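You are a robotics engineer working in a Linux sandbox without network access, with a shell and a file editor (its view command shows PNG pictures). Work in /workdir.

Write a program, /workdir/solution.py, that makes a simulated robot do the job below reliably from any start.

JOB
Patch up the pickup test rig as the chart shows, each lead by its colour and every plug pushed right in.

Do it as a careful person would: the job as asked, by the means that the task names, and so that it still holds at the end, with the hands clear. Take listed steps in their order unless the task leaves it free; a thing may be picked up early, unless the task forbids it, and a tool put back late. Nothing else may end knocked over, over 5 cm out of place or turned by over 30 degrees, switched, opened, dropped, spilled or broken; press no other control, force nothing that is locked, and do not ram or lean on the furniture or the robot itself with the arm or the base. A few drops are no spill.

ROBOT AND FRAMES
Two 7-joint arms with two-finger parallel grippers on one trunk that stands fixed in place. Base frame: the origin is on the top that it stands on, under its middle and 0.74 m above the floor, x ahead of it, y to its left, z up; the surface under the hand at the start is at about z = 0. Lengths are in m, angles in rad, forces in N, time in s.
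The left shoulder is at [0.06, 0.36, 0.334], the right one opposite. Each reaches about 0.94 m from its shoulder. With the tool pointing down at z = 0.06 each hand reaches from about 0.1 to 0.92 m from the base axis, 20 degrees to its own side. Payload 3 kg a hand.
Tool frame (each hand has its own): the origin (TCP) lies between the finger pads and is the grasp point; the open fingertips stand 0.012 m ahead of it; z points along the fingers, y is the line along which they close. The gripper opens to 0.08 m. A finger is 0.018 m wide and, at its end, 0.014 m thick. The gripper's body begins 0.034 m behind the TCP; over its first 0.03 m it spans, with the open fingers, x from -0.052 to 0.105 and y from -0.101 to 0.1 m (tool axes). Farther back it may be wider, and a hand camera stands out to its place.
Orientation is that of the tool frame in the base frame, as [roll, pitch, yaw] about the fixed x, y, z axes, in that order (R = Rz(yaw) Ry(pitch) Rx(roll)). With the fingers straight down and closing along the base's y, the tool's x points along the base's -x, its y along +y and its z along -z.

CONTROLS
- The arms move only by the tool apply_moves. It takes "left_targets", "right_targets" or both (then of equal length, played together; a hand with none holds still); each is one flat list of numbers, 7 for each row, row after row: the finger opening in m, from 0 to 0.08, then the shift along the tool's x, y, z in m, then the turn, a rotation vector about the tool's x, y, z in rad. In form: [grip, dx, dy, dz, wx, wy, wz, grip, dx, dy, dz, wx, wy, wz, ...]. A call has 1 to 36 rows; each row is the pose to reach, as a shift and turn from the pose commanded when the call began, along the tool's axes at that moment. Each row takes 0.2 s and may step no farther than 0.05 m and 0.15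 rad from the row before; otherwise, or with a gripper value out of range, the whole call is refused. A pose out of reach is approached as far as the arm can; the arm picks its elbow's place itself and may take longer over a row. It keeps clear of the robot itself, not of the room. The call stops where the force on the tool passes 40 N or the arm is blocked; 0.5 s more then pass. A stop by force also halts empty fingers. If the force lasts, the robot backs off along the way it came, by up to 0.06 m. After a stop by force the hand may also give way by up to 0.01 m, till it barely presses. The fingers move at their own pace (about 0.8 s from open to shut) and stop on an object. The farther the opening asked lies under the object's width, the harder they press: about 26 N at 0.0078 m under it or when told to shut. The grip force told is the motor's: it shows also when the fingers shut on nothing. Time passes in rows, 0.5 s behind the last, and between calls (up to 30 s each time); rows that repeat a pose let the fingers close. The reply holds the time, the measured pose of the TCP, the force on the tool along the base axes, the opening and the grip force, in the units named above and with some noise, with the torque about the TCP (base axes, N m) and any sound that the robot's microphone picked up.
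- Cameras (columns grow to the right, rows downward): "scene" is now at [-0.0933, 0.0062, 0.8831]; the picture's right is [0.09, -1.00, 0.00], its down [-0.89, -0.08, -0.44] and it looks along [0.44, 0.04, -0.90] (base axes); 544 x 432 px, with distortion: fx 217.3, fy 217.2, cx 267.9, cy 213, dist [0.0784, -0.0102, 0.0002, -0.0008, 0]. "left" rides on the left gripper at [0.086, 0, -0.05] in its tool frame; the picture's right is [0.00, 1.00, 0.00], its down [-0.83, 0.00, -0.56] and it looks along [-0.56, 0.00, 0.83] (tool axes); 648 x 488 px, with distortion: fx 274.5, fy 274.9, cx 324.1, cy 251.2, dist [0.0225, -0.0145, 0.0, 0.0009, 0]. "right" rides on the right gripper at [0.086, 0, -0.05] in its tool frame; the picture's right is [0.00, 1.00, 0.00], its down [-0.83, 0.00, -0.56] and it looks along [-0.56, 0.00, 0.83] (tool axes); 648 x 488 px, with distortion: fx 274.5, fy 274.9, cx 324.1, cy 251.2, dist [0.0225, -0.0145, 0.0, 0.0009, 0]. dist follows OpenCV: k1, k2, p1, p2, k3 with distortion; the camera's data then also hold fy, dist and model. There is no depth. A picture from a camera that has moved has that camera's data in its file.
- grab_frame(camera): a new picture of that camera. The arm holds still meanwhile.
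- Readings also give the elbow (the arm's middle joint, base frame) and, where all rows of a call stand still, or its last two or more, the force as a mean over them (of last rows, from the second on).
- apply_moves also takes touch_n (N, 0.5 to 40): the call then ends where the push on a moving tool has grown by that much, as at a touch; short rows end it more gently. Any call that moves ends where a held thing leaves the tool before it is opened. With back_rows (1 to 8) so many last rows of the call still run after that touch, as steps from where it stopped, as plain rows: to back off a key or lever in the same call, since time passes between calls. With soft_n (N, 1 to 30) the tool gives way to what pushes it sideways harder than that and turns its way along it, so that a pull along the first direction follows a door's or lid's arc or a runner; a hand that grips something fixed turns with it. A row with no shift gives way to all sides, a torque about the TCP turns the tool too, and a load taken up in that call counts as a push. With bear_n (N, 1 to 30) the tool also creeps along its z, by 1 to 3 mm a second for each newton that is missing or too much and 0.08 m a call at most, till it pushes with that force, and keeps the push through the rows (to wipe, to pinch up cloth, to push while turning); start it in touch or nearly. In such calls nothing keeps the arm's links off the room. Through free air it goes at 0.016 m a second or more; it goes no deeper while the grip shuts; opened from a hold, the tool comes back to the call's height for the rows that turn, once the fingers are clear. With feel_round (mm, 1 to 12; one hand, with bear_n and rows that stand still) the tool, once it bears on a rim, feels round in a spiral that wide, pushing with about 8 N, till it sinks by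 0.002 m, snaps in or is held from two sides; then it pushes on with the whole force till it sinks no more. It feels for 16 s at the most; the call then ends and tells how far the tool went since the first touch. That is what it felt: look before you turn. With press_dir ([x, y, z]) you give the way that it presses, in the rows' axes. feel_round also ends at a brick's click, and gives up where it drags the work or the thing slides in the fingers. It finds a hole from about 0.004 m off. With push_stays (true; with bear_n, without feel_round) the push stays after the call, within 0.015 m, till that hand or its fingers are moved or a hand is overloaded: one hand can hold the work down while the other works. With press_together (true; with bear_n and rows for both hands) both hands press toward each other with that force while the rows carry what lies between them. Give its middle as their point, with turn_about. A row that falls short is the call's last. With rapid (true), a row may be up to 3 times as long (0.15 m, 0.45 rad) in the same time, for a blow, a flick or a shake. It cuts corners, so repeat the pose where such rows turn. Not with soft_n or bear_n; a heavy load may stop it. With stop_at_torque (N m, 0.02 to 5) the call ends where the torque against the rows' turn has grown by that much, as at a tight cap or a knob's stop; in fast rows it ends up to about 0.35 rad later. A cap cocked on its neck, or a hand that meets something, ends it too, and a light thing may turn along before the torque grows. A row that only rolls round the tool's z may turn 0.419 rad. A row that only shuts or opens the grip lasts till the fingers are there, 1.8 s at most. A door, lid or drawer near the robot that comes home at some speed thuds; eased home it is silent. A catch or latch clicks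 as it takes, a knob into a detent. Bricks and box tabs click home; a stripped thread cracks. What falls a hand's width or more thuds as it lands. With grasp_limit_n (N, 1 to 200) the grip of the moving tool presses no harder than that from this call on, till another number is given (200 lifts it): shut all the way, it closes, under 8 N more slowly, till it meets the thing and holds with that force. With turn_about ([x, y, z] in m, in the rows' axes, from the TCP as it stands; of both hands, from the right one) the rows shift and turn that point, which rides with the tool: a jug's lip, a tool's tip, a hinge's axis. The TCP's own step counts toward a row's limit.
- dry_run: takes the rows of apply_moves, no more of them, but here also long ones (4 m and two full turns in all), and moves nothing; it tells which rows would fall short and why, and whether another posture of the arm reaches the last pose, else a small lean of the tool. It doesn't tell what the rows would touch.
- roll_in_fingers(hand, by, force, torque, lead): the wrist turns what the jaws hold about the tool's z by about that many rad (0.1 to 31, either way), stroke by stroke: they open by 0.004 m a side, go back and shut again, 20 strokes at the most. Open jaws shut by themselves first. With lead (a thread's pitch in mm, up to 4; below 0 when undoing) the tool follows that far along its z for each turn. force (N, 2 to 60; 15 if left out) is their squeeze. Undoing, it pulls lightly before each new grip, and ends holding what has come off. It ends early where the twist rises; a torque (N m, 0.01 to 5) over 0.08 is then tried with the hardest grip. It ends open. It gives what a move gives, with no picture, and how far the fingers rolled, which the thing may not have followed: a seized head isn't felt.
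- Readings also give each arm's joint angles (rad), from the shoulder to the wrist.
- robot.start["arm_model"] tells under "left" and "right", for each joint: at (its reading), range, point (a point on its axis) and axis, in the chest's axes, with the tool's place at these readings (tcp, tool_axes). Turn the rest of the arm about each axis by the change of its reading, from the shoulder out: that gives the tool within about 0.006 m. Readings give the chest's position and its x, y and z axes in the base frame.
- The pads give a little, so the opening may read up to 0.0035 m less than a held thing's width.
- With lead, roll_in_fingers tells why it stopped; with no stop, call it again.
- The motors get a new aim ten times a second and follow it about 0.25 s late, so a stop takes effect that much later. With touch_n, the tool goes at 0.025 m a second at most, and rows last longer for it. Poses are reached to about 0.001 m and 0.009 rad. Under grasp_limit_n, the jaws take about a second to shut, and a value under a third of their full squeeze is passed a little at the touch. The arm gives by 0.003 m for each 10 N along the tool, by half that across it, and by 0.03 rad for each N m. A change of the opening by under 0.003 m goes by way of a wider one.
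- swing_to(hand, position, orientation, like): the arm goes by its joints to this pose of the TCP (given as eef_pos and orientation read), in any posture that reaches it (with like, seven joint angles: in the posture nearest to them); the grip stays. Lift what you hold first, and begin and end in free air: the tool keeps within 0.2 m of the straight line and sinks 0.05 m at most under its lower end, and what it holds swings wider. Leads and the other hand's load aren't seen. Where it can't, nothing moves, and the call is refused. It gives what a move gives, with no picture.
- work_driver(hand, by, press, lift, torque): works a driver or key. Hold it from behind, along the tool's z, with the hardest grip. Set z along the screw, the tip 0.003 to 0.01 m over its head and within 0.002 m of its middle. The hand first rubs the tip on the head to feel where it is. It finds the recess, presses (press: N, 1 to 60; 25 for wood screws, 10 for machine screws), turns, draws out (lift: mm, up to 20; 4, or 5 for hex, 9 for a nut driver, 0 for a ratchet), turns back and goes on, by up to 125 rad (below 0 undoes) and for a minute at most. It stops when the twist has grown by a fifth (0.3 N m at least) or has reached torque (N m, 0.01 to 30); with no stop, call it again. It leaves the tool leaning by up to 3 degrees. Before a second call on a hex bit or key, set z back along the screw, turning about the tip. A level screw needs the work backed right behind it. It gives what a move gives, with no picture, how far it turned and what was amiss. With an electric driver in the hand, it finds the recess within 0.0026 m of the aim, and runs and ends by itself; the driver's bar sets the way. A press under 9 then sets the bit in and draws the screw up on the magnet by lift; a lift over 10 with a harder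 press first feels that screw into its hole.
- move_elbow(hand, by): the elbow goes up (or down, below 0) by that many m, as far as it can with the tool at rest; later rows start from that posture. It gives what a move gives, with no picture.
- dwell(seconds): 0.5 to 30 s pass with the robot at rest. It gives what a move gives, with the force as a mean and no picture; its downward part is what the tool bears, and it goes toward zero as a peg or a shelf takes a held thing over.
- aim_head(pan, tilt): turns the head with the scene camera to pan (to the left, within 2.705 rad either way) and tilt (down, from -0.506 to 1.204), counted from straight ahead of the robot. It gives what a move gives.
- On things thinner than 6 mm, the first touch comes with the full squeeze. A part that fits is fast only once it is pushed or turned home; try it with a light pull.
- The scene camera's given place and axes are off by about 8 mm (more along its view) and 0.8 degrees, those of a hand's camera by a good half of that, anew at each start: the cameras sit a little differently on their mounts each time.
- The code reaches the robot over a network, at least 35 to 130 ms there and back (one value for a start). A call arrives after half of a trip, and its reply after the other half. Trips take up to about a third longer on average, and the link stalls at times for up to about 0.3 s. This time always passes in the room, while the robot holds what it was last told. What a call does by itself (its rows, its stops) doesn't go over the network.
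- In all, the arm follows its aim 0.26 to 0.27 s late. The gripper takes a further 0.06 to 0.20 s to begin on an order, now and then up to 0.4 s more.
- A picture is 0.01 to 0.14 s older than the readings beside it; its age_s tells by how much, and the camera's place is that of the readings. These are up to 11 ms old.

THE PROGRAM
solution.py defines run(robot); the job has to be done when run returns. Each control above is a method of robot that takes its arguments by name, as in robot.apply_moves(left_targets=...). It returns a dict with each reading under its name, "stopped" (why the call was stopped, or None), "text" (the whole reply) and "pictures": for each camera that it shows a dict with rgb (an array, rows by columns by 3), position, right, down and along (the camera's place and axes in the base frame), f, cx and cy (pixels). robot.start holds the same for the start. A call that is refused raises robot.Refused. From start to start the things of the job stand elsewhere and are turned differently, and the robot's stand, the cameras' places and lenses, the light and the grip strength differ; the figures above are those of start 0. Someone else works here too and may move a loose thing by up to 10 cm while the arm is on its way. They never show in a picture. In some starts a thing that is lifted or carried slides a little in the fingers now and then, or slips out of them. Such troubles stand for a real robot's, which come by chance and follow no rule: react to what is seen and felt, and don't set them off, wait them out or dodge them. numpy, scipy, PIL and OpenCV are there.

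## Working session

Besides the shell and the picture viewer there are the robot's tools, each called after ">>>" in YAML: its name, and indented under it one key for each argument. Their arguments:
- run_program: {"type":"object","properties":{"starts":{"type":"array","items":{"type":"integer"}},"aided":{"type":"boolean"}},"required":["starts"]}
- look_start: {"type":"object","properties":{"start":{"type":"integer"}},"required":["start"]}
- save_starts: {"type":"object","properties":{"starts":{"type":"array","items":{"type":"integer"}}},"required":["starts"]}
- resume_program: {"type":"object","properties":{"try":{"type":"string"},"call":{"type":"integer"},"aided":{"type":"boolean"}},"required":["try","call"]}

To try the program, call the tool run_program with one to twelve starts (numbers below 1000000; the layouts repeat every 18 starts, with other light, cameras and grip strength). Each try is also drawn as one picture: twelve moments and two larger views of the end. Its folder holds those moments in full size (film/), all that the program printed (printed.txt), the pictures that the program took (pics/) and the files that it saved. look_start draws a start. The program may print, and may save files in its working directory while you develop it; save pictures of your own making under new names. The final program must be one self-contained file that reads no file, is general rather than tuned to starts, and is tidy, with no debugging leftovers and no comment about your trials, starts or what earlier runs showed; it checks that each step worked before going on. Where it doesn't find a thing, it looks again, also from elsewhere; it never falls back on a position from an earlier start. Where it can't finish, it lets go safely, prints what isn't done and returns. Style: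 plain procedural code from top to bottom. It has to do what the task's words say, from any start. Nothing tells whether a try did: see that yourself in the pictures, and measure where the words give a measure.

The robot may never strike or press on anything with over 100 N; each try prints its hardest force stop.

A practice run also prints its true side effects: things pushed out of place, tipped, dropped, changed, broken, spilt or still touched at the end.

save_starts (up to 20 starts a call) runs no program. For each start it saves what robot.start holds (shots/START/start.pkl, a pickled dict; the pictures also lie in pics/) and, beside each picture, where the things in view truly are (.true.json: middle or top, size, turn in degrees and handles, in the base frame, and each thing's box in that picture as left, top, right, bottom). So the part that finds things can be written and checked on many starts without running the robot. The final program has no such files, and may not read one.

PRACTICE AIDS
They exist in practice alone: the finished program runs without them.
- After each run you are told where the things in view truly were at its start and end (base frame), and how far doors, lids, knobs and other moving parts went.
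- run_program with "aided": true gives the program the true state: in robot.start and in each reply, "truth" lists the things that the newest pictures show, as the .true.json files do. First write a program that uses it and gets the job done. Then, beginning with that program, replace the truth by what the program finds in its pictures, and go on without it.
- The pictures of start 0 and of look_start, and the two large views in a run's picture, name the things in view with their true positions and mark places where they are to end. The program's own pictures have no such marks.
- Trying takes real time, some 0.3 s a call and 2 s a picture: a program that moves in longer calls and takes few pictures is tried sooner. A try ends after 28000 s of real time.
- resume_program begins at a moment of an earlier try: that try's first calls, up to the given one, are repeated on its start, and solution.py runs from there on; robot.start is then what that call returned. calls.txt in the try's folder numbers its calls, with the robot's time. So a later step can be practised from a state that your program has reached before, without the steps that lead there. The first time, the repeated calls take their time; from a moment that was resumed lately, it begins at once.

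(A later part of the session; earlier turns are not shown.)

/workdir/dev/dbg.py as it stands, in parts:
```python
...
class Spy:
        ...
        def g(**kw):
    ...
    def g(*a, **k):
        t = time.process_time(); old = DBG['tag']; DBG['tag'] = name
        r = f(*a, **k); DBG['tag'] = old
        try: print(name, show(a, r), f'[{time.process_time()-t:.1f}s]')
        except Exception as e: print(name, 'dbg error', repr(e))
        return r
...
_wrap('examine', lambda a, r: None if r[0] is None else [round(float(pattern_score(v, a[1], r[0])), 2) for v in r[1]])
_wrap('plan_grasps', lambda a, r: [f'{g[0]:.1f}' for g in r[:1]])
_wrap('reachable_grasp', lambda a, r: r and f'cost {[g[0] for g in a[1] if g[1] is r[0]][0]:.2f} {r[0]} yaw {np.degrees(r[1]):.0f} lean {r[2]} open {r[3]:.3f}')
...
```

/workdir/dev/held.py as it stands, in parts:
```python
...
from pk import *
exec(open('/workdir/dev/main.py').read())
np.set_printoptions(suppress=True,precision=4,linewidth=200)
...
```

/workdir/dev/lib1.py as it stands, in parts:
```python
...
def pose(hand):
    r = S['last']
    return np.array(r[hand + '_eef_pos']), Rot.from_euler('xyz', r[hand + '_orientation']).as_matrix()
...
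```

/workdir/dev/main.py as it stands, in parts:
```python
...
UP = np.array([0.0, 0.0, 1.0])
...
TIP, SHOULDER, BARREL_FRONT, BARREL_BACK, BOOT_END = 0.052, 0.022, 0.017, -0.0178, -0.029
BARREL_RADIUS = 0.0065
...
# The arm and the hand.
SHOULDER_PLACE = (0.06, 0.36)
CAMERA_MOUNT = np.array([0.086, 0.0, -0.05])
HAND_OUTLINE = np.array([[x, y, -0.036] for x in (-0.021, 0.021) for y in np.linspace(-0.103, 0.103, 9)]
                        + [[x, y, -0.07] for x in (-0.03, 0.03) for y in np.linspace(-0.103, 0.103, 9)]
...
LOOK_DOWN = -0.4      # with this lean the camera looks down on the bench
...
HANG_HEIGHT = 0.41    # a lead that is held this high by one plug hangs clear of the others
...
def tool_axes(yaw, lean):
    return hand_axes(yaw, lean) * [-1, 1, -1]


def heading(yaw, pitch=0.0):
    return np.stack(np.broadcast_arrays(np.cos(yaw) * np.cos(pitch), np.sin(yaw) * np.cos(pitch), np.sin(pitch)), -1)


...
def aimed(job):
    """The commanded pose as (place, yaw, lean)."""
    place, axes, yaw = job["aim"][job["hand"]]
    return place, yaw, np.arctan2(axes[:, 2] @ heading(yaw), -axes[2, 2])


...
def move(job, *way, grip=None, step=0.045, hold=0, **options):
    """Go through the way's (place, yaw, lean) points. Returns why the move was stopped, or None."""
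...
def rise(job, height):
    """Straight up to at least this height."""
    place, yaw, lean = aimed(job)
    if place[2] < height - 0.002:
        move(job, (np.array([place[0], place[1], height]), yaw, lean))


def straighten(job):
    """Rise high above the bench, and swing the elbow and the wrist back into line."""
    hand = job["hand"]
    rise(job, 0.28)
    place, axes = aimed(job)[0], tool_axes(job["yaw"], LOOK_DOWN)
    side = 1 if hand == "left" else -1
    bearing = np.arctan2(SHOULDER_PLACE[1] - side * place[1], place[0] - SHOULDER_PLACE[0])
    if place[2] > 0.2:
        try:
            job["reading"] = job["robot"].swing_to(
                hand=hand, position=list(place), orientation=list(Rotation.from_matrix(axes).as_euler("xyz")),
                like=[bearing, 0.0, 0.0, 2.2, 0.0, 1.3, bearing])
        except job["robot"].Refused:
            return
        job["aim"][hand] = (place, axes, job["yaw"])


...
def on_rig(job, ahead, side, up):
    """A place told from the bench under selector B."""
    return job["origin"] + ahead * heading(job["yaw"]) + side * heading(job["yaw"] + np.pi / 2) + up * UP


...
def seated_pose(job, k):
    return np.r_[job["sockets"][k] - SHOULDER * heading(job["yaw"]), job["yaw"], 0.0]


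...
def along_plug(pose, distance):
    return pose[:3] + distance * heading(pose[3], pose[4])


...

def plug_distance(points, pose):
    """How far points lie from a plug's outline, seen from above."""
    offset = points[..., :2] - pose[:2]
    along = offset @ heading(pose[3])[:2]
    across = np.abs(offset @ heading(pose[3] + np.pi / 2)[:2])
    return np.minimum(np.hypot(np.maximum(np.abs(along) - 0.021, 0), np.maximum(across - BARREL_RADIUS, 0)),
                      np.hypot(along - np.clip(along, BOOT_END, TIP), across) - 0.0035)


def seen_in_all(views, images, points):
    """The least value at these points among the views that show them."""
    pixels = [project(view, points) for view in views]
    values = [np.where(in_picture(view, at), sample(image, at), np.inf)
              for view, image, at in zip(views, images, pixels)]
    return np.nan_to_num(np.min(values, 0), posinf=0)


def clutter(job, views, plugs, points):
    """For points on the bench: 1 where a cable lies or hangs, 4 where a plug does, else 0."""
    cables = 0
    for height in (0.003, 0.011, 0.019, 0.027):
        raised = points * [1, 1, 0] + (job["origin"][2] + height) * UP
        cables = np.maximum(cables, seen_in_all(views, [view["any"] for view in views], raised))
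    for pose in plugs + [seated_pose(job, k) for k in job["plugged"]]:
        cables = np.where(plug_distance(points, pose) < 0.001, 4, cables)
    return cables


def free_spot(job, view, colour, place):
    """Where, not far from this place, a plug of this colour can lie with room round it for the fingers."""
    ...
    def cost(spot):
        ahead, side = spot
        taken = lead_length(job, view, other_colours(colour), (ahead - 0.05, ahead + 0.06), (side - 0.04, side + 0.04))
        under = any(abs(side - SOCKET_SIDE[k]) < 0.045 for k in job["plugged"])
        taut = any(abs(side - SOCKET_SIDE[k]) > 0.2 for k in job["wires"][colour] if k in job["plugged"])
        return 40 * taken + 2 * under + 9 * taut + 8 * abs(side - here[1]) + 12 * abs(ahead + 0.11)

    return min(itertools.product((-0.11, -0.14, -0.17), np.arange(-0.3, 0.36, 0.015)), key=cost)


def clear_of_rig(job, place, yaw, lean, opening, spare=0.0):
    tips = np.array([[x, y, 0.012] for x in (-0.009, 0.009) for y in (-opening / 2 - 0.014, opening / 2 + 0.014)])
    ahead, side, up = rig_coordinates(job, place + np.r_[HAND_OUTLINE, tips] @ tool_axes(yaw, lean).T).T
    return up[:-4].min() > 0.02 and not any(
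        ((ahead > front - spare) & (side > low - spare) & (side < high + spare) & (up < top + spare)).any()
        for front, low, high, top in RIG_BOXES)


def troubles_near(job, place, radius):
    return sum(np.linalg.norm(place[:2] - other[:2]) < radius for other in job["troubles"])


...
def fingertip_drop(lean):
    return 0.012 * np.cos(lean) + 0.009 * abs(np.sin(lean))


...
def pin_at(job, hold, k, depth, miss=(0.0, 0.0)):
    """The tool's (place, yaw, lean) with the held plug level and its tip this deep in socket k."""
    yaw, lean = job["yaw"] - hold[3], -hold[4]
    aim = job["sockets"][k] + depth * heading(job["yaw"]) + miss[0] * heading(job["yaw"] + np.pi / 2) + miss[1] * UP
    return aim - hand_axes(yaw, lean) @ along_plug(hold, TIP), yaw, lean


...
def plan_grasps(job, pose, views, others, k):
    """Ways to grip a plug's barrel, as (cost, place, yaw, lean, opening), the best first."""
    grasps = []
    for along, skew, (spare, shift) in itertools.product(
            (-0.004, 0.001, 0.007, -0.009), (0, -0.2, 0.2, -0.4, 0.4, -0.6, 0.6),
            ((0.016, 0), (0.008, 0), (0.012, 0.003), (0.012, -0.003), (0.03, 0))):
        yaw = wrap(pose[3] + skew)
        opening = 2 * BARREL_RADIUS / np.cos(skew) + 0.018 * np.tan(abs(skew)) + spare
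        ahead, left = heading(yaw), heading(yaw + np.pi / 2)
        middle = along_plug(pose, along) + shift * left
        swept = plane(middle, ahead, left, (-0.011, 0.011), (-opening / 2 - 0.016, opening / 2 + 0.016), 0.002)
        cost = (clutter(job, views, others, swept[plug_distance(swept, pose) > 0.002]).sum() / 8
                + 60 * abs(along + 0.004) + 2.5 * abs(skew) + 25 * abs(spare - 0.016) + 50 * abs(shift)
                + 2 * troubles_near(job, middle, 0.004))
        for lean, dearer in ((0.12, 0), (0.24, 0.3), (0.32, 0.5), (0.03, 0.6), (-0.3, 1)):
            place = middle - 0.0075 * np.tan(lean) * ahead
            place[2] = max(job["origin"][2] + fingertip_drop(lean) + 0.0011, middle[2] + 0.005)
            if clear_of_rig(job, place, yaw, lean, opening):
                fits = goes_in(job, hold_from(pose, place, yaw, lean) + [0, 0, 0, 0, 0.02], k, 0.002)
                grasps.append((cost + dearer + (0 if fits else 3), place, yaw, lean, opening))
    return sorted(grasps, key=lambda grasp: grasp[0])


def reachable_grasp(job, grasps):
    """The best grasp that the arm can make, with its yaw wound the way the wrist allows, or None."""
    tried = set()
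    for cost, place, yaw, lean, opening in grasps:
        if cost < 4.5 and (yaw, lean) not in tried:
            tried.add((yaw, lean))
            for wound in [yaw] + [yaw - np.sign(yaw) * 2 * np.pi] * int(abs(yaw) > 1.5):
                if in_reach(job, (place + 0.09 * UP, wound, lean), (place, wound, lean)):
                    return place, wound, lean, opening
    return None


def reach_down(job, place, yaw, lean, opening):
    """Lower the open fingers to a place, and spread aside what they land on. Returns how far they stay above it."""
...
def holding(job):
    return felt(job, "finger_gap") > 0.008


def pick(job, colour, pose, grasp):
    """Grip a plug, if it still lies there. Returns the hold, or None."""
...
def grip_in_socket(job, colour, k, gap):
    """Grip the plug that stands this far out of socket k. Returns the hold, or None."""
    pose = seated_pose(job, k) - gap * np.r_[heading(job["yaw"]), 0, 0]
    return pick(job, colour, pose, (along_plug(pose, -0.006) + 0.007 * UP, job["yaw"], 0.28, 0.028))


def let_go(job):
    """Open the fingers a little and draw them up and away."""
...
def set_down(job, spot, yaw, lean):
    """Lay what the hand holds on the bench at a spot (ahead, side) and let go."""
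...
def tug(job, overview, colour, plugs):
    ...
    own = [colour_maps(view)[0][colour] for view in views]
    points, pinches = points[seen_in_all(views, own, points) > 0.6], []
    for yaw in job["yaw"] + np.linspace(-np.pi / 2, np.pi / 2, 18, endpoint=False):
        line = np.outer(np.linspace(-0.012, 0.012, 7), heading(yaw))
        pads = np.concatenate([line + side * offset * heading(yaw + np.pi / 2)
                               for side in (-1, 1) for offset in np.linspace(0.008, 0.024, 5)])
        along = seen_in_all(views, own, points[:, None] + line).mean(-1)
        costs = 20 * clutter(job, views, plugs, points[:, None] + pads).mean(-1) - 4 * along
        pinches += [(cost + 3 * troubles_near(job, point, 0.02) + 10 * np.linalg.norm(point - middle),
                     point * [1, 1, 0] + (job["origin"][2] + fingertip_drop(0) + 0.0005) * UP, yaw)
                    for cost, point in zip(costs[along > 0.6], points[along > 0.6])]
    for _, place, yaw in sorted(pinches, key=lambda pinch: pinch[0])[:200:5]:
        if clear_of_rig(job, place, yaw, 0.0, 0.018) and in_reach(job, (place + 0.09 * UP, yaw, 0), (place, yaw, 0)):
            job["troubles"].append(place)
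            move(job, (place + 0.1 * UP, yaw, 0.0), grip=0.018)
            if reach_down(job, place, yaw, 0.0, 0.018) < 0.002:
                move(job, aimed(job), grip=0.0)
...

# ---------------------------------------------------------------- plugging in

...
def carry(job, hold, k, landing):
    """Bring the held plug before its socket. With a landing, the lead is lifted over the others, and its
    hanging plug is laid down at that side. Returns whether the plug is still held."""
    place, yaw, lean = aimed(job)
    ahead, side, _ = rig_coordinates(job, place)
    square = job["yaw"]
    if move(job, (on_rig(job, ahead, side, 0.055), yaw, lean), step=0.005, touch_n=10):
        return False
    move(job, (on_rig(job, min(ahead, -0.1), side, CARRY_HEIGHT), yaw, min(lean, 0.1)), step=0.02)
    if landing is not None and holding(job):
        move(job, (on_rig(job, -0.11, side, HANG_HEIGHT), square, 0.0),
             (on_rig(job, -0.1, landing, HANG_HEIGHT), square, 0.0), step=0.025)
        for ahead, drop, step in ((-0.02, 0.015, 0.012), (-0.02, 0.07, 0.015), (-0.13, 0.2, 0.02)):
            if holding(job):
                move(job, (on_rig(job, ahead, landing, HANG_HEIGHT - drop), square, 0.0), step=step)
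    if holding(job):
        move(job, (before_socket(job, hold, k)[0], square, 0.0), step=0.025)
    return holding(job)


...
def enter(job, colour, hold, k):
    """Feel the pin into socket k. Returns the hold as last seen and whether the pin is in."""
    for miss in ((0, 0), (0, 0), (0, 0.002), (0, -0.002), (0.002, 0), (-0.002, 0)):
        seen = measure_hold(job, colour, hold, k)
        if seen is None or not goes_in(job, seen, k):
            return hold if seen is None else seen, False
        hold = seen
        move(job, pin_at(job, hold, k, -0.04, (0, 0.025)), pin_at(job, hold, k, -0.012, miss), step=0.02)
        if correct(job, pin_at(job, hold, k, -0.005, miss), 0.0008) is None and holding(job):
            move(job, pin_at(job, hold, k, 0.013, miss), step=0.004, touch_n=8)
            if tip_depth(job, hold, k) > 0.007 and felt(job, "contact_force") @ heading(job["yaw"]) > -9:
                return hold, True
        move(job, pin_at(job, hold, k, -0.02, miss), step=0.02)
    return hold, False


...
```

```bash
cd /workdir && python - <<'E'
s=open('dev/main.py').read()
def rep(old,new,cnt=1):
    global s
    assert s.count(old)==cnt,(s.count(old),old)
    s=s.replace(old,new)
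def between(a,b,new):
    global s
    i=s.index(a); j=s.index(b,i)
    s=s[:i]+new+s[j:]
rep('''def straighten(job):
    """Rise high above the bench, and swing the elbow and the wrist back into line."""
    hand = job["hand"]
    rise(job, 0.28)
    place, axes = aimed(job)[0], tool_axes(job["yaw"], LOOK_DOWN)
    side = 1 if hand == "left" else -1
    bearing = np.arctan2(SHOULDER_PLACE[1] - side * place[1], place[0] - SHOULDER_PLACE[0])
''','''def from_shoulder(job, place):
    """How far a place lies ahead of the working arm's shoulder, and in from it."""
    return place[0] - SHOULDER_PLACE[0], SHOULDER_PLACE[1] - place[1] * (1 if job["hand"] == "left" else -1)


def cramped(job, place):
    """By how much a place lies too near the shoulder for an upright grip."""
    return max(NEAREST_GRIP - np.hypot(*from_shoulder(job, place)), 0)


def straighten(job):
    """Rise high above the bench, and swing the elbow and the wrist back into line."""
    hand = job["hand"]
    rise(job, 0.28)
    place, axes = aimed(job)[0], tool_axes(job["yaw"], LOOK_DOWN)
    bearing = np.arctan2(*from_shoulder(job, place)[::-1])
''')
rep('''SHOULDER_PLACE = (0.06, 0.36)
''','''SHOULDER_PLACE = (0.06, 0.36)
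NEAREST_GRIP = 0.315  # from the shoulder, seen from above
''')
between('def plug_distance(','def seen_in_all(','''def plug_distance(points, pose):
    """How far points lie outside a plug's outline, seen from above."""
    offset = points[..., :2] - pose[:2]
    along, across = offset @ heading(pose[3])[:2], offset @ heading(pose[3] + np.pi / 2)[:2]
    return np.minimum(np.hypot(along - np.clip(along, -0.014, 0.018), across) - BARREL_RADIUS,
                      np.hypot(along - np.clip(along, BOOT_END, TIP), across) - 0.0035)


''')
rep('''    for pose in plugs + [seated_pose(job, k) for k in job["plugged"]]:
        cables = np.where(plug_distance(points, pose) < 0.001, 4, cables)
''','''    for pose in plugs:    # a finger that only grazes a loose plug rolls it aside
        cables = np.where(plug_distance(points, pose) < -0.0015, 4, cables)
    for k in job["plugged"]:
        cables = np.where(plug_distance(points, seated_pose(job, k)) < 0.002, 8, cables)
''')
rep('''"""For points on the bench: 1 where a cable lies or hangs, 4 where a plug does, else 0."""''',
    '''"""For points on the bench: 1 where a cable lies or hangs, more where a plug does, else 0."""''')
rep('''        return 40 * taken + 2 * under + 9 * taut + 8 * abs(side - here[1]) + 12 * abs(ahead + 0.11)

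    return min(itertools.product((-0.11, -0.14, -0.17), np.arange(-0.3, 0.36, 0.015)), key=cost)
''','''        return (40 * taken + 2 * under + 9 * taut + 8 * abs(side - here[1]) + 12 * abs(ahead + 0.11)
                + 80 * cramped(job, on_rig(job, ahead, side, 0)))

    return min(itertools.product((-0.075, -0.11, -0.14, -0.17), np.arange(-0.3, 0.4, 0.015)), key=cost)
''')
rep('''((0.016, 0), (0.008, 0), (0.012, 0.003), (0.012, -0.003), (0.03, 0))):''','''((0.016, 0), (0.008, 0), (0.012, 0.004), (0.012, -0.004), (0.03, 0))):''')
rep('''(-opening / 2 - 0.016, opening / 2 + 0.016), 0.002)''','''(-opening / 2 - 0.015, opening / 2 + 0.015), 0.002)''')
rep('''            if clear_of_rig(job, place, yaw, lean, opening):
                fits''','''            if cost < 4.5 and clear_of_rig(job, place, yaw, lean, opening):
                fits''')
rep('''    for cost, place, yaw, lean, opening in grasps:
        if cost < 4.5 and (yaw, lean) not in tried:''','''    for _, place, yaw, lean, opening in sorted(grasps, key=lambda grasp: grasp[0]):
        if (yaw, lean) not in tried:''')
rep('''    return sorted(grasps, key=lambda grasp: grasp[0])


def reachable''','''    return grasps


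def reachable''')
rep('''as (cost, place, yaw, lean, opening), the best first."""''','''as (cost, place, yaw, lean, opening)."""''')
rep('''    return pick(job, colour, pose, (along_plug(pose, -0.006) + 0.007 * UP, job["yaw"], 0.28, 0.028))
''','''    place = along_plug(pose, -0.006) + 0.007 * UP
    lean = 0.12 if clear_of_rig(job, place + gap * heading(job["yaw"]), job["yaw"], 0.1, 0.028, 0.003) else 0.28
    return pick(job, colour, pose, (place, job["yaw"], lean, 0.028))
''')
between('''        pinches += [(cost + 3 * troubles_near''','# ---------------------------------------------------------------- plugging in','''        for (cost, point), lean in itertools.product(zip(costs[along > 0.6], points[along > 0.6]), (0.0, -0.3)):
            place = point * [1, 1, 0] + (job["origin"][2] + fingertip_drop(lean) + 0.0006) * UP
            cost += 3 * troubles_near(job, point, 0.02) + 10 * np.linalg.norm(point - middle) - 3 * lean
            if clear_of_rig(job, place, yaw, lean, 0.018):
                pinches.append((cost, place, yaw, lean, 0.018))
    pinch = reachable_grasp(job, pinches)
    if pinch is None:
        return
    place, yaw, lean, opening = pinch
    job["troubles"].append(place)
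    move(job, (place + 0.09 * UP, yaw, lean), grip=opening)
    if reach_down(job, *pinch) < 0.002:
        move(job, aimed(job), grip=0.0)
        if not move(job, (place + 0.2 * UP, yaw, lean), step=0.005, touch_n=6):
            side = free_spot(job, overview, colour, place)[1]
            move(job, (on_rig(job, -0.06, side, 0.25), yaw, -0.2), step=0.02)
            set_down(job, (-0.2, side), yaw, -0.2)
    let_go(job)


''')
rep('''        for ahead, drop, step in ((-0.02, 0.015, 0.012), (-0.02, 0.07, 0.015), (-0.13, 0.2, 0.02)):
            if holding(job):
                move(job, (on_rig(job, ahead, landing, HANG_HEIGHT - drop), square, 0.0), step=step)
''','''        further = min(cramped(job, on_rig(job, -0.13, landing, 0)), 0.06)
        for ahead, drop, step in ((-0.02, 0.015, 0.012), (-0.02, 0.07, 0.015), (-0.13, 0.2, 0.02)):
            if holding(job):
                move(job, (on_rig(job, ahead + further, landing, HANG_HEIGHT - drop), square, 0.0), step=step)
''')
rep('''pin_at(job, hold, k, 0.013, miss), step=0.004, touch_n=8)''','''pin_at(job, hold, k, 0.013, miss), step=0.0016, touch_n=8)''')
open('dev/main.py','w').write(s)
d=open('dev/dbg.py').read()
d=d.replace("[f'{g[0]:.1f}' for g in r[:1]]","[f'{g:.1f}' for g in sorted(g[0] for g in r)[:1]]")
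open('dev/dbg.py','w').write(d)
E
cat dev/main.py dev/dbg.py > solution.py; python -c "exec(open('dev/main.py').read())"; sed -n '/^def tug/,/^# ---/p' dev/main.py
```

```text
def tug(job, overview, colour, plugs):
    """For a loose lead that offers no plug to grip: pinch its cable, lift it and lay it out at a free spot."""
    points = bench(job, (-0.3, -0.03), (-0.38, 0.45), 0.003).reshape(-1, 3)
    seen = points[sample(colour_maps(overview)[0][colour], project(overview, points)) > 0.6]
    if len(seen) == 0:
        return
    middle = np.median(seen, 0)
    views = [look_down(job, middle + side * heading(job["yaw"] + np.pi / 2), 0.25) for side in (0.05, -0.05)]
    own = [colour_maps(view)[0][colour] for view in views]
    points, pinches = points[seen_in_all(views, own, points) > 0.6], []
    for yaw in job["yaw"] + np.linspace(-np.pi / 2, np.pi / 2, 18, endpoint=False):
        line = np.outer(np.linspace(-0.012, 0.012, 7), heading(yaw))
        pads = np.concatenate([line + side * offset * heading(yaw + np.pi / 2)
                               for side in (-1, 1) for offset in np.linspace(0.008, 0.024, 5)])
        along = seen_in_all(views, own, points[:, None] + line).mean(-1)
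        costs = 20 * clutter(job, views, plugs, points[:, None] + pads).mean(-1) - 4 * along
        for (cost, point), lean in itertools.product(zip(costs[along > 0.6], points[along > 0.6]), (0.0, -0.3)):
            place = point * [1, 1, 0] + (job["origin"][2] + fingertip_drop(lean) + 0.0006) * UP
            cost += 3 * troubles_near(job, point, 0.02) + 10 * np.linalg.norm(point - middle) - 3 * lean
            if clear_of_rig(job, place, yaw, lean, 0.018):
                pinches.append((cost, place, yaw, lean, 0.018))
    pinch = reachable_grasp(job, pinches)
    if pinch is None:
        return
    place, yaw, lean, opening = pinch
    job["troubles"].append(place)
    move(job, (place + 0.09 * UP, yaw, lean), grip=opening)
    if reach_down(job, *pinch) < 0.002:
        move(job, aimed(job), grip=0.0)
        if not move(job, (place + 0.2 * UP, yaw, lean), step=0.005, touch_n=6):
            side = free_spot(job, overview, colour, place)[1]
            move(job, (on_rig(job, -0.06, side, 0.25), yaw, -0.2), step=0.02)
            set_down(job, (-0.2, side), yaw, -0.2)
    let_go(job)


# ---------------------------------------------------------------- plugging in
```

>>> run_program:
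  starts: [24,42,25,13,14,17,20,34,54,105,88,201]

```text
start 24: the program ran to its end; ended at 569 s after 456 calls; force stops 0; side effects: none; picture: runs/012_start24/film.png
truly, at the start (base frame, m): red patch lead middle [0.207, -0.053, 0.005]; red jack plug middle [0.332, -0.083, 0.007], turned 68.0 degrees; red jack plug middle [0.288, -0.148, 0.007], turned 52.0 degrees; blue patch lead middle [0.214, 0.15, 0.003]; blue jack plug middle [0.336, 0.172, 0.007], turned 90.0 degrees; blue jack plug middle [0.336, 0.126, 0.007], turned 90.0 degrees; green patch lead middle [0.246, -0.317, 0.003]; green jack plug middle [0.344, -0.242, 0.007], turned 117.0 degrees; green jack plug middle [0.365, -0.283, 0.007], turned 117.0 degrees; orange patch lead middle [0.247, -0.014, 0.005]; orange jack plug middle [0.368, 0.027, 0.007], turned 100.0 degrees; orange jack plug middle [0.368, -0.031, 0.007], turned 96.0 degrees; patch chart middle [0.636, -0.03, 0.133], turned -90.0 degrees; red scrap tray middle [0.28, -0.465, 0.014], turned -90.0 degrees
truly, at the end (base frame, m): red patch lead middle [0.317, 0.148, 0.025]; red jack plug middle [0.416, 0.056, 0.03], turned 90.0 degrees; red jack plug middle [0.416, 0.24, 0.03], turned 90.0 degrees; blue patch lead middle [0.301, 0.079, 0.016]; blue jack plug middle [0.416, 0.15, 0.03], turned 90.0 degrees; blue jack plug middle [0.416, 0.012, 0.03], turned 90.0 degrees; green patch lead middle [0.297, -0.071, 0.015]; green jack plug middle [0.416, -0.032, 0.03], turned 90.0 degrees; green jack plug middle [0.416, -0.101, 0.03], turned 90.0 degrees; orange patch lead middle [0.304, -0.188, 0.021]; orange jack plug middle [0.417, -0.147, 0.03], turned -90.0 degrees; orange jack plug middle [0.417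, -0.224, 0.03], turned -90.0 degrees; patch chart middle [0.636, -0.03, 0.133], turned -90.0 degrees; pickup leaflet middle [0.529, -0.66, 0.133], turned -90.0 degrees; red scrap tray middle [0.28, -0.465, 0.014], turned -90.0 degrees; cream pickup cover middle [0.395, -0.87, 0.009], turned -87.0 degrees
Done: every plug is right in.

start 42: the program ran to its end; ended at 424 s after 277 calls; force stops 1, the hardest at 40 N; side effects: none; picture: runs/012_start42/film.png
truly, at the start (base frame, m): red patch lead middle [0.207, -0.054, 0.005]; red jack plug middle [0.332, -0.083, 0.007], turned 68.0 degrees; red jack plug middle [0.288, -0.148, 0.007], turned 52.0 degrees; blue patch lead middle [0.214, 0.15, 0.003]; blue jack plug middle [0.336, 0.172, 0.007], turned 90.0 degrees; blue jack plug middle [0.336, 0.126, 0.007], turned 90.0 degrees; green patch lead middle [0.246, -0.317, 0.003]; green jack plug middle [0.344, -0.242, 0.007], turned 117.0 degrees; green jack plug middle [0.365, -0.283, 0.007], turned 117.0 degrees; orange patch lead middle [0.247, -0.014, 0.005]; orange jack plug middle [0.368, 0.027, 0.007], turned 100.0 degrees; orange jack plug middle [0.368, -0.031, 0.007], turned 96.0 degrees; patch chart middle [0.636, -0.03, 0.133], turned -90.0 degrees; pickup leaflet middle [0.529, -0.66, 0.133], turned -90.0 degrees; red scrap tray middle [0.28, -0.465, 0.014], turned -90.0 degrees
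truly, at the end (base frame, m): blue patch lead middle [0.301, 0.079, 0.017]; blue jack plug middle [0.416, 0.012, 0.03], turned 90.0 degrees; green patch lead middle [0.297, -0.07, 0.015]; green jack plug middle [0.416, -0.032, 0.03], turned 89.0 degrees; green jack plug middle [0.416, -0.101, 0.03], turned 90.0 degrees; orange patch lead middle [0.303, -0.189, 0.018]; orange jack plug middle [0.416, -0.224, 0.03], turned 90.0 degrees; orange jack plug middle [0.416, -0.147, 0.03], turned 90.0 degrees; pickup leaflet middle [0.529, -0.66, 0.133], turned -90.0 degrees; patch chart middle [0.636, -0.03, 0.133], turned -90.0 degrees; red scrap tray middle [0.28, -0.465, 0.014], turned -90.0 degrees; cream pickup cover middle [0.395, -0.87, 0.009], turned -87.0 degrees; pickup baseplate middle [0.33, -0.86, 0.009], turned -94.0 degrees; new copper coil middle [0.25, -0.835, 0.006], turned -82.0 degrees
Done: every plug is right in.

start 25: the program ran to its end; ended at 446 s after 298 calls; force stops 1, the hardest at 40 N; side effects: none; picture: runs/012_start25/film.png
truly, at the start (base frame, m): red patch lead middle [0.238, -0.035, 0.007]; red jack plug middle [0.359, -0.048, 0.007], turned -92.0 degrees; red jack plug middle [0.342, -0.083, 0.008], turned -122.0 degrees; blue patch lead middle [0.238, 0.255, 0.003]; blue jack plug middle [0.351, 0.205, 0.007], turned 55.0 degrees; blue jack plug middle [0.325, 0.167, 0.007], turned 56.0 degrees; green patch lead middle [0.217, -0.109, 0.003]; green jack plug middle [0.34, -0.123, 0.007], turned 73.0 degrees; green jack plug middle [0.326, -0.167, 0.007], turned 73.0 degrees; orange patch lead middle [0.236, 0.034, 0.003]; orange jack plug middle [0.344, 0.079, 0.007], turned 97.0 degrees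; orange jack plug middle [0.364, 0.044, 0.007], turned 104.0 degrees; patch chart middle [0.686, 0.02, 0.133], turned -90.0 degrees
truly, at the end (base frame, m): green patch lead middle [0.355, -0.009, 0.017]; green jack plug middle [0.466, -0.051, 0.03], turned 90.0 degrees; green jack plug middle [0.466, 0.018, 0.03], turned 90.0 degrees; orange patch lead middle [0.347, -0.132, 0.015]; orange jack plug middle [0.466, -0.097, 0.03], turned 90.0 degrees; orange jack plug middle [0.466, -0.174, 0.03], turned 90.0 degrees; pickup leaflet middle [0.579, -0.61, 0.133], turned -90.0 degrees; patch chart middle [0.686, 0.02, 0.133], turned -90.0 degrees; red scrap tray middle [0.33, -0.415, 0.014], turned -90.0 degrees; new copper coil middle [0.3, -0.785, 0.006], turned -82.0 degrees; pickup baseplate middle [0.38, -0.81, 0.009], turned -94.0 degrees; cream pickup cover middle [0.445, -0.82, 0.009], turned -87.0 degrees
Done: every plug is right in.

start 13: the program ran to its end; ended at 396 s after 262 calls; force stops 0; side effects: none; picture: runs/012_start13/film.png
truly, at the start (base frame, m): red patch lead middle [0.237, -0.048, 0.003]; red jack plug middle [0.355, -0.011, 0.007], turned 96.0 degrees; red jack plug middle [0.36, -0.057, 0.007], turned 96.0 degrees; blue patch lead middle [0.287, 0.171, 0.003]; blue jack plug middle [0.402, 0.218, 0.007], turned 101.0 degrees; blue jack plug middle [0.411, 0.173, 0.007], turned 101.0 degrees; green patch lead middle [0.216, -0.21, 0.003]; green jack plug middle [0.308, -0.127, 0.007], turned 121.0 degrees; green jack plug middle [0.332, -0.167, 0.007], turned 121.0 degrees; orange patch lead middle [0.287, 0.047, 0.003]; orange jack plug middle [0.409, 0.069, 0.007], turned 90.0 degrees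; orange jack plug middle [0.409, 0.023, 0.007], turned 90.0 degrees; patch chart middle [0.686, 0.02, 0.133], turned -90.0 degrees; red scrap tray middle [0.33, -0.415, 0.014], turned -90.0 degrees; pickup leaflet middle [0.579, -0.61, 0.133], turned -90.0 degrees
truly, at the end (base frame, m): red patch lead middle [0.367, 0.199, 0.024]; red jack plug middle [0.466, 0.106, 0.03], turned 90.0 degrees; red jack plug middle [0.466, 0.29, 0.03], turned 90.0 degrees; blue patch lead middle [0.351, 0.13, 0.016]; blue jack plug middle [0.466, 0.2, 0.03], turned 90.0 degrees; blue jack plug middle [0.467, 0.062, 0.03], turned 90.0 degrees; green patch lead middle [0.354, -0.012, 0.017]; green jack plug middle [0.466, -0.051, 0.03], turned 90.0 degrees; green jack plug middle [0.466, 0.018, 0.03], turned 90.0 degrees; orange patch lead middle [0.347, -0.132, 0.014]; orange jack plug middle [0.466, -0.097, 0.03], turned 90.0 degrees; orange jack plug middle [0.466, -0.174, 0.03], turned 90.0 degrees; pickup leaflet middle [0.579, -0.61, 0.133], turned -90.0 degrees; patch chart middle [0.686, 0.02, 0.133], turned -90.0 degrees; red scrap tray middle [0.33, -0.415, 0.014], turned -90.0 degrees; new copper coil middle [0.3, -0.785, 0.006], turned -82.0 degrees
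Done: every plug is right in.

start 14: the program ran to its end; ended at 422 s after 289 calls; force stops 1, the hardest at 40 N; side effects: none; picture: runs/012_start14/film.png
truly, at the start (base frame, m): red patch lead middle [0.261, 0.001, 0.003]; red jack plug middle [0.384, -0.009, 0.007], turned 74.0 degrees; red jack plug middle [0.371, -0.054, 0.007], turned 74.0 degrees; blue patch lead middle [0.288, 0.2, 0.003]; blue jack plug middle [0.409, 0.223, 0.007], turned 90.0 degrees; blue jack plug middle [0.409, 0.177, 0.007], turned 90.0 degrees; green patch lead middle [0.248, -0.096, 0.003]; green jack plug middle [0.37, -0.119, 0.007], turned 69.0 degrees; green jack plug middle [0.353, -0.162, 0.007], turned 69.0 degrees; orange patch lead middle [0.284, 0.094, 0.003]; orange jack plug middle [0.404, 0.124, 0.007], turned 93.0 degrees; orange jack plug middle [0.407, 0.078, 0.007], turned 93.0 degrees; patch chart middle [0.686, 0.02, 0.133], turned -90.0 degrees
truly, at the end (base frame, m): red patch lead middle [0.367, 0.199, 0.025]; red jack plug middle [0.466, 0.106, 0.03], turned 89.0 degrees; red jack plug middle [0.466, 0.29, 0.03], turned 91.0 degrees; blue patch lead middle [0.351, 0.133, 0.015]; blue jack plug middle [0.466, 0.2, 0.03], turned 90.0 degrees; blue jack plug middle [0.466, 0.062, 0.03], turned 90.0 degrees; green patch lead middle [0.347, -0.014, 0.015]; green jack plug middle [0.466, 0.018, 0.03], turned 90.0 degrees; green jack plug middle [0.466, -0.051, 0.03], turned 91.0 degrees; orange patch lead middle [0.347, -0.132, 0.014]; orange jack plug middle [0.466, -0.097, 0.03], turned 90.0 degrees; orange jack plug middle [0.466, -0.174, 0.03], turned 90.0 degrees; pickup leaflet middle [0.579, -0.61, 0.133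], turned -90.0 degrees; patch chart middle [0.686, 0.02, 0.133], turned -90.0 degrees; red scrap tray middle [0.33, -0.415, 0.014], turned -90.0 degrees; new copper coil middle [0.3, -0.785, 0.006], turned -82.0 degrees
Done: every plug is right in.

start 17: the program ran to its end; ended at 385 s after 263 calls; force stops 0; side effects: none; picture: runs/012_start17/film.png
truly, at the start (base frame, m): red patch lead middle [0.287, -0.075, 0.003]; red jack plug middle [0.406, -0.041, 0.007], turned 95.0 degrees; red jack plug middle [0.41, -0.087, 0.007], turned 95.0 degrees; blue patch lead middle [0.234, 0.171, 0.003]; blue jack plug middle [0.346, 0.222, 0.007], turned 104.0 degrees; blue jack plug middle [0.357, 0.177, 0.007], turned 104.0 degrees; green patch lead middle [0.273, -0.212, 0.003]; green jack plug middle [0.37, -0.136, 0.007], turned 117.0 degrees; green jack plug middle [0.391, -0.178, 0.007], turned 117.0 degrees; orange patch lead middle [0.286, 0.098, 0.003]; orange jack plug middle [0.407, 0.125, 0.007], turned 92.0 degrees; orange jack plug middle [0.408, 0.079, 0.007], turned 92.0 degrees; patch chart middle [0.686, 0.02, 0.133], turned -90.0 degrees; red scrap tray middle [0.33, -0.415, 0.014], turned -90.0 degrees
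truly, at the end (base frame, m): red patch lead middle [0.367, 0.199, 0.024]; red jack plug middle [0.466, 0.106, 0.03], turned 90.0 degrees; red jack plug middle [0.466, 0.29, 0.03], turned 90.0 degrees; blue patch lead middle [0.351, 0.129, 0.016]; blue jack plug middle [0.466, 0.2, 0.03], turned 90.0 degrees; blue jack plug middle [0.466, 0.062, 0.03], turned 90.0 degrees; green patch lead middle [0.347, -0.014, 0.016]; green jack plug middle [0.466, 0.018, 0.03], turned 90.0 degrees; green jack plug middle [0.466, -0.051, 0.03], turned 90.0 degrees; orange patch lead middle [0.347, -0.132, 0.015]; orange jack plug middle [0.466, -0.097, 0.03], turned 90.0 degrees; orange jack plug middle [0.466, -0.174, 0.03], turned 90.0 degrees; pickup leaflet middle [0.579, -0.61, 0.133], turned -90.0 degrees; patch chart middle [0.686, 0.02, 0.133], turned -90.0 degrees; red scrap tray middle [0.33, -0.415, 0.014], turned -90.0 degrees; new copper coil middle [0.3, -0.785, 0.006], turned -82.0 degrees
Done: every plug is right in.

start 20: the program ran to its end; ended at 448 s after 314 calls; force stops 0; side effects: none; picture: runs/012_start20/film.png
truly, at the start (base frame, m): red patch lead middle [0.237, -0.05, 0.003]; red jack plug middle [0.359, -0.027, 0.007], turned 90.0 degrees; red jack plug middle [0.359, -0.073, 0.007], turned 90.0 degrees; blue patch lead middle [0.275, 0.227, 0.003]; blue jack plug middle [0.398, 0.22, 0.007], turned 76.0 degrees; blue jack plug middle [0.387, 0.175, 0.007], turned 76.0 degrees; green patch lead middle [0.243, -0.176, 0.003]; green jack plug middle [0.357, -0.128, 0.007], turned 102.0 degrees; green jack plug middle [0.366, -0.173, 0.007], turned 102.0 degrees; orange patch lead middle [0.285, 0.112, 0.003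]; orange jack plug middle [0.405, 0.08, 0.007], turned 64.0 degrees; orange jack plug middle [0.385, 0.038, 0.007], turned 64.0 degrees; patch chart middle [0.686, 0.02, 0.133], turned -90.0 degrees; red scrap tray middle [0.33, -0.415, 0.014], turned -90.0 degrees; pickup leaflet middle [0.579, -0.61, 0.133], turned -90.0 degrees
truly, at the end (base frame, m): red patch lead middle [0.367, 0.199, 0.024]; red jack plug middle [0.466, 0.106, 0.03], turned 90.0 degrees; red jack plug middle [0.466, 0.29, 0.03], turned 90.0 degrees; blue patch lead middle [0.351, 0.129, 0.016]; blue jack plug middle [0.466, 0.2, 0.03], turned 90.0 degrees; blue jack plug middle [0.466, 0.062, 0.03], turned 90.0 degrees; green patch lead middle [0.354, -0.011, 0.016]; green jack plug middle [0.466, -0.051, 0.03], turned 90.0 degrees; green jack plug middle [0.466, 0.018, 0.03], turned 90.0 degrees; orange patch lead middle [0.347, -0.132, 0.015]; orange jack plug middle [0.467, -0.097, 0.03], turned 90.0 degrees; orange jack plug middle [0.467, -0.174, 0.03], turned 90.0 degrees; pickup leaflet middle [0.579, -0.61, 0.133], turned -90.0 degrees; patch chart middle [0.686, 0.02, 0.133], turned -90.0 degrees; red scrap tray middle [0.33, -0.415, 0.014], turned -90.0 degrees; new copper coil middle [0.3, -0.785, 0.006], turned -82.0 degrees
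Done: every plug is right in.

start 34: the program ran to its end; ended at 407 s after 283 calls; force stops 0; side effects: none; picture: runs/012_start34/film.png
truly, at the start (base frame, m): red patch lead middle [0.238, -0.085, 0.005]; red jack plug middle [0.358, -0.109, 0.006], turned 70.0 degrees; red jack plug middle [0.346, -0.143, 0.007], turned 71.0 degrees; blue patch lead middle [0.266, 0.123, 0.003]; blue jack plug middle [0.39, 0.118, 0.007], turned 77.0 degrees; blue jack plug middle [0.379, 0.073, 0.007], turned 77.0 degrees; green patch lead middle [0.196, -0.196, 0.003]; green jack plug middle [0.318, -0.213, 0.007], turned 71.0 degrees; green jack plug middle [0.303, -0.257, 0.007], turned 71.0 degrees; orange patch lead middle [0.255, -0.038, 0.003]; orange jack plug middle [0.367, 0.016, 0.007], turned 104.0 degrees; orange jack plug middle [0.378, -0.025, 0.007], turned 105.0 degrees; patch chart middle [0.686, -0.08, 0.133], turned -90.0 degrees; red scrap tray middle [0.33, -0.515, 0.014], turned -90.0 degrees; pickup leaflet middle [0.579, -0.71, 0.133], turned -90.0 degrees
truly, at the end (base frame, m): red patch lead middle [0.366, 0.1, 0.023]; red jack plug middle [0.466, 0.006, 0.03], turned 90.0 degrees; blue patch lead middle [0.351, 0.029, 0.016]; blue jack plug middle [0.466, -0.038, 0.03], turned 90.0 degrees; green patch lead middle [0.346, -0.114, 0.016]; green jack plug middle [0.466, -0.082, 0.03], turned 90.0 degrees; green jack plug middle [0.466, -0.151, 0.03], turned 90.0 degrees; orange patch lead middle [0.347, -0.232, 0.016]; orange jack plug middle [0.467, -0.197, 0.03], turned 90.0 degrees; orange jack plug middle [0.467, -0.274, 0.03], turned 89.0 degrees; patch chart middle [0.686, -0.08, 0.133], turned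 -90.0 degrees; red scrap tray middle [0.33, -0.515, 0.014], turned -90.0 degrees; pickup leaflet middle [0.579, -0.71, 0.133], turned -90.0 degrees; new copper coil middle [0.3, -0.885, 0.006], turned -82.0 degrees
Done: every plug is right in.

start 54: the program ran to its end; ended at 416 s after 266 calls; force stops 0; side effects: none; picture: runs/012_start54/film.png
truly, at the start (base frame, m): red patch lead middle [0.292, -0.101, 0.003]; red jack plug middle [0.406, -0.055, 0.007], turned 101.0 degrees; red jack plug middle [0.415, -0.1, 0.007], turned 101.0 degrees; blue patch lead middle [0.267, 0.181, 0.003]; blue jack plug middle [0.382, 0.226, 0.007], turned 101.0 degrees; blue jack plug middle [0.39, 0.18, 0.007], turned 101.0 degrees; green patch lead middle [0.18, -0.106, 0.004]; green jack plug middle [0.304, -0.095, 0.007], turned 82.0 degrees; green jack plug middle [0.296, -0.148, 0.007], turned 83.0 degrees; orange patch lead middle [0.258, 0.108, 0.003]; orange jack plug middle [0.382, 0.12, 0.007], turned 85.0 degrees; orange jack plug middle [0.378, 0.074, 0.007], turned 85.0 degrees; patch chart middle [0.686, 0.02, 0.133], turned -90.0 degrees; red scrap tray middle [0.33, -0.415, 0.014], turned -90.0 degrees; pickup leaflet middle [0.579, -0.61, 0.133], turned -90.0 degrees
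truly, at the end (base frame, m): red patch lead middle [0.366, 0.199, 0.024]; red jack plug middle [0.466, 0.106, 0.03], turned 90.0 degrees; red jack plug middle [0.466, 0.29, 0.03], turned 90.0 degrees; blue patch lead middle [0.351, 0.13, 0.016]; blue jack plug middle [0.466, 0.2, 0.03], turned 90.0 degrees; blue jack plug middle [0.466, 0.062, 0.03], turned 90.0 degrees; green patch lead middle [0.354, -0.011, 0.017]; green jack plug middle [0.466, -0.051, 0.03], turned 90.0 degrees; green jack plug middle [0.466, 0.018, 0.03], turned 90.0 degrees; orange patch lead middle [0.347, -0.132, 0.015]; orange jack plug middle [0.466, -0.097, 0.03], turned 90.0 degrees; orange jack plug middle [0.466, -0.174, 0.03], turned 90.0 degrees; pickup leaflet middle [0.579, -0.61, 0.133], turned -90.0 degrees; patch chart middle [0.686, 0.02, 0.133], turned -90.0 degrees; red scrap tray middle [0.33, -0.415, 0.014], turned -90.0 degrees; new copper coil middle [0.3, -0.785, 0.006], turned -82.0 degrees
Done: every plug is right in.

start 105: the program ran to its end; ended at 383 s after 264 calls; force stops 0; side effects: none; picture: runs/012_start105/film.png
truly, at the start (base frame, m): red patch lead middle [0.252, -0.032, 0.006]; red jack plug middle [0.373, -0.05, 0.007], turned 74.0 degrees; red jack plug middle [0.363, -0.084, 0.007], turned 75.0 degrees; blue patch lead middle [0.269, 0.196, 0.003]; blue jack plug middle [0.389, 0.224, 0.007], turned 92.0 degrees; blue jack plug middle [0.391, 0.178, 0.007], turned 92.0 degrees; green patch lead middle [0.282, -0.222, 0.003]; green jack plug middle [0.399, -0.182, 0.007], turned 98.0 degrees; green jack plug middle [0.406, -0.228, 0.007], turned 98.0 degrees; orange patch lead middle [0.277, 0.012, 0.003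]; orange jack plug middle [0.374, 0.087, 0.007], turned 111.0 degrees; orange jack plug middle [0.398, 0.044, 0.007], turned 119.0 degrees; patch chart middle [0.686, 0.02, 0.133], turned -90.0 degrees
truly, at the end (base frame, m): red patch lead middle [0.366, 0.199, 0.024]; red jack plug middle [0.466, 0.106, 0.03], turned 90.0 degrees; blue patch lead middle [0.351, 0.13, 0.016]; blue jack plug middle [0.466, 0.2, 0.03], turned 90.0 degrees; blue jack plug middle [0.466, 0.062, 0.03], turned 90.0 degrees; green patch lead middle [0.347, -0.02, 0.015]; green jack plug middle [0.466, 0.018, 0.03], turned 90.0 degrees; green jack plug middle [0.466, -0.051, 0.03], turned 90.0 degrees; orange patch lead middle [0.354, -0.14, 0.018]; orange jack plug middle [0.466, -0.174, 0.03], turned 90.0 degrees; orange jack plug middle [0.466, -0.097, 0.03], turned 90.0 degrees; pickup leaflet middle [0.579, -0.61, 0.133], turned -90.0 degrees; patch chart middle [0.686, 0.02, 0.133], turned -90.0 degrees; red scrap tray middle [0.33, -0.415, 0.014], turned -90.0 degrees; new copper coil middle [0.3, -0.785, 0.006], turned -82.0 degrees; pickup baseplate middle [0.38, -0.81, 0.009], turned -94.0 degrees
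Done: every plug is right in.

start 88: the program ran to its end; ended at 389 s after 265 calls; force stops 0; side effects: none; picture: runs/012_start88/film.png
truly, at the start (base frame, m): red patch lead middle [0.238, -0.085, 0.005]; red jack plug middle [0.358, -0.109, 0.006], turned 70.0 degrees; red jack plug middle [0.346, -0.143, 0.007], turned 71.0 degrees; blue patch lead middle [0.266, 0.123, 0.003]; blue jack plug middle [0.39, 0.118, 0.007], turned 77.0 degrees; blue jack plug middle [0.379, 0.073, 0.007], turned 77.0 degrees; green patch lead middle [0.196, -0.196, 0.003]; green jack plug middle [0.318, -0.213, 0.007], turned 71.0 degrees; green jack plug middle [0.303, -0.257, 0.007], turned 71.0 degrees; orange patch lead middle [0.255, -0.038, 0.003]; orange jack plug middle [0.367, 0.016, 0.007], turned 104.0 degrees; orange jack plug middle [0.378, -0.025, 0.007], turned 105.0 degrees; patch chart middle [0.686, -0.08, 0.133], turned -90.0 degrees; red scrap tray middle [0.33, -0.515, 0.014], turned -90.0 degrees; pickup leaflet middle [0.579, -0.71, 0.133], turned -90.0 degrees
truly, at the end (base frame, m): red patch lead middle [0.367, 0.099, 0.024]; red jack plug middle [0.466, 0.006, 0.03], turned 90.0 degrees; blue patch lead middle [0.351, 0.029, 0.016]; blue jack plug middle [0.467, -0.038, 0.03], turned 90.0 degrees; green patch lead middle [0.347, -0.114, 0.016]; green jack plug middle [0.466, -0.082, 0.03], turned 90.0 degrees; green jack plug middle [0.466, -0.151, 0.03], turned 90.0 degrees; orange patch lead middle [0.347, -0.233, 0.015]; orange jack plug middle [0.467, -0.197, 0.03], turned 90.0 degrees; orange jack plug middle [0.467, -0.274, 0.03], turned 90.0 degrees; patch chart middle [0.686, -0.08, 0.133], turned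 -90.0 degrees; red scrap tray middle [0.33, -0.515, 0.014], turned -90.0 degrees; pickup leaflet middle [0.579, -0.71, 0.133], turned -90.0 degrees; new copper coil middle [0.3, -0.885, 0.006], turned -82.0 degrees
Done: every plug is right in.

start 201: the program ran to its end; ended at 386 s after 272 calls; force stops 0; side effects: none; picture: runs/012_start201/film.png
truly, at the start (base frame, m): red patch lead middle [0.265, -0.026, 0.003]; red jack plug middle [0.383, 0.011, 0.007], turned 97.0 degrees; red jack plug middle [0.389, -0.035, 0.007], turned 97.0 degrees; blue patch lead middle [0.264, 0.176, 0.003]; blue jack plug middle [0.378, 0.225, 0.007], turned 102.0 degrees; blue jack plug middle [0.388, 0.18, 0.007], turned 102.0 degrees; green patch lead middle [0.287, -0.209, 0.003]; green jack plug middle [0.388, -0.138, 0.007], turned 114.0 degrees; green jack plug middle [0.407, -0.18, 0.007], turned 114.0 degrees; orange patch lead middle [0.254, 0.038, 0.003]; orange jack plug middle [0.362, 0.1, 0.007], turned 109.0 degrees; orange jack plug middle [0.377, 0.056, 0.007], turned 109.0 degrees; patch chart middle [0.686, 0.02, 0.133], turned -90.0 degrees; red scrap tray middle [0.33, -0.415, 0.014], turned -90.0 degrees
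truly, at the end (base frame, m): red patch lead middle [0.367, 0.199, 0.024]; red jack plug middle [0.466, 0.106, 0.03], turned 90.0 degrees; red jack plug middle [0.466, 0.29, 0.03], turned 91.0 degrees; blue patch lead middle [0.351, 0.129, 0.016]; blue jack plug middle [0.466, 0.2, 0.03], turned 90.0 degrees; blue jack plug middle [0.466, 0.062, 0.03], turned 90.0 degrees; green patch lead middle [0.354, -0.014, 0.017]; green jack plug middle [0.466, -0.051, 0.03], turned 90.0 degrees; green jack plug middle [0.466, 0.018, 0.03], turned 90.0 degrees; orange patch lead middle [0.347, -0.132, 0.015]; orange jack plug middle [0.466, -0.097, 0.03], turned 90.0 degrees; orange jack plug middle [0.466, -0.174, 0.03], turned 90.0 degrees; pickup leaflet middle [0.579, -0.61, 0.133], turned -90.0 degrees; patch chart middle [0.686, 0.02, 0.133], turned -90.0 degrees; red scrap tray middle [0.33, -0.415, 0.014], turned -90.0 degrees; new copper coil middle [0.3, -0.785, 0.006], turned -82.0 degrees
Done: every plug is right in.
```

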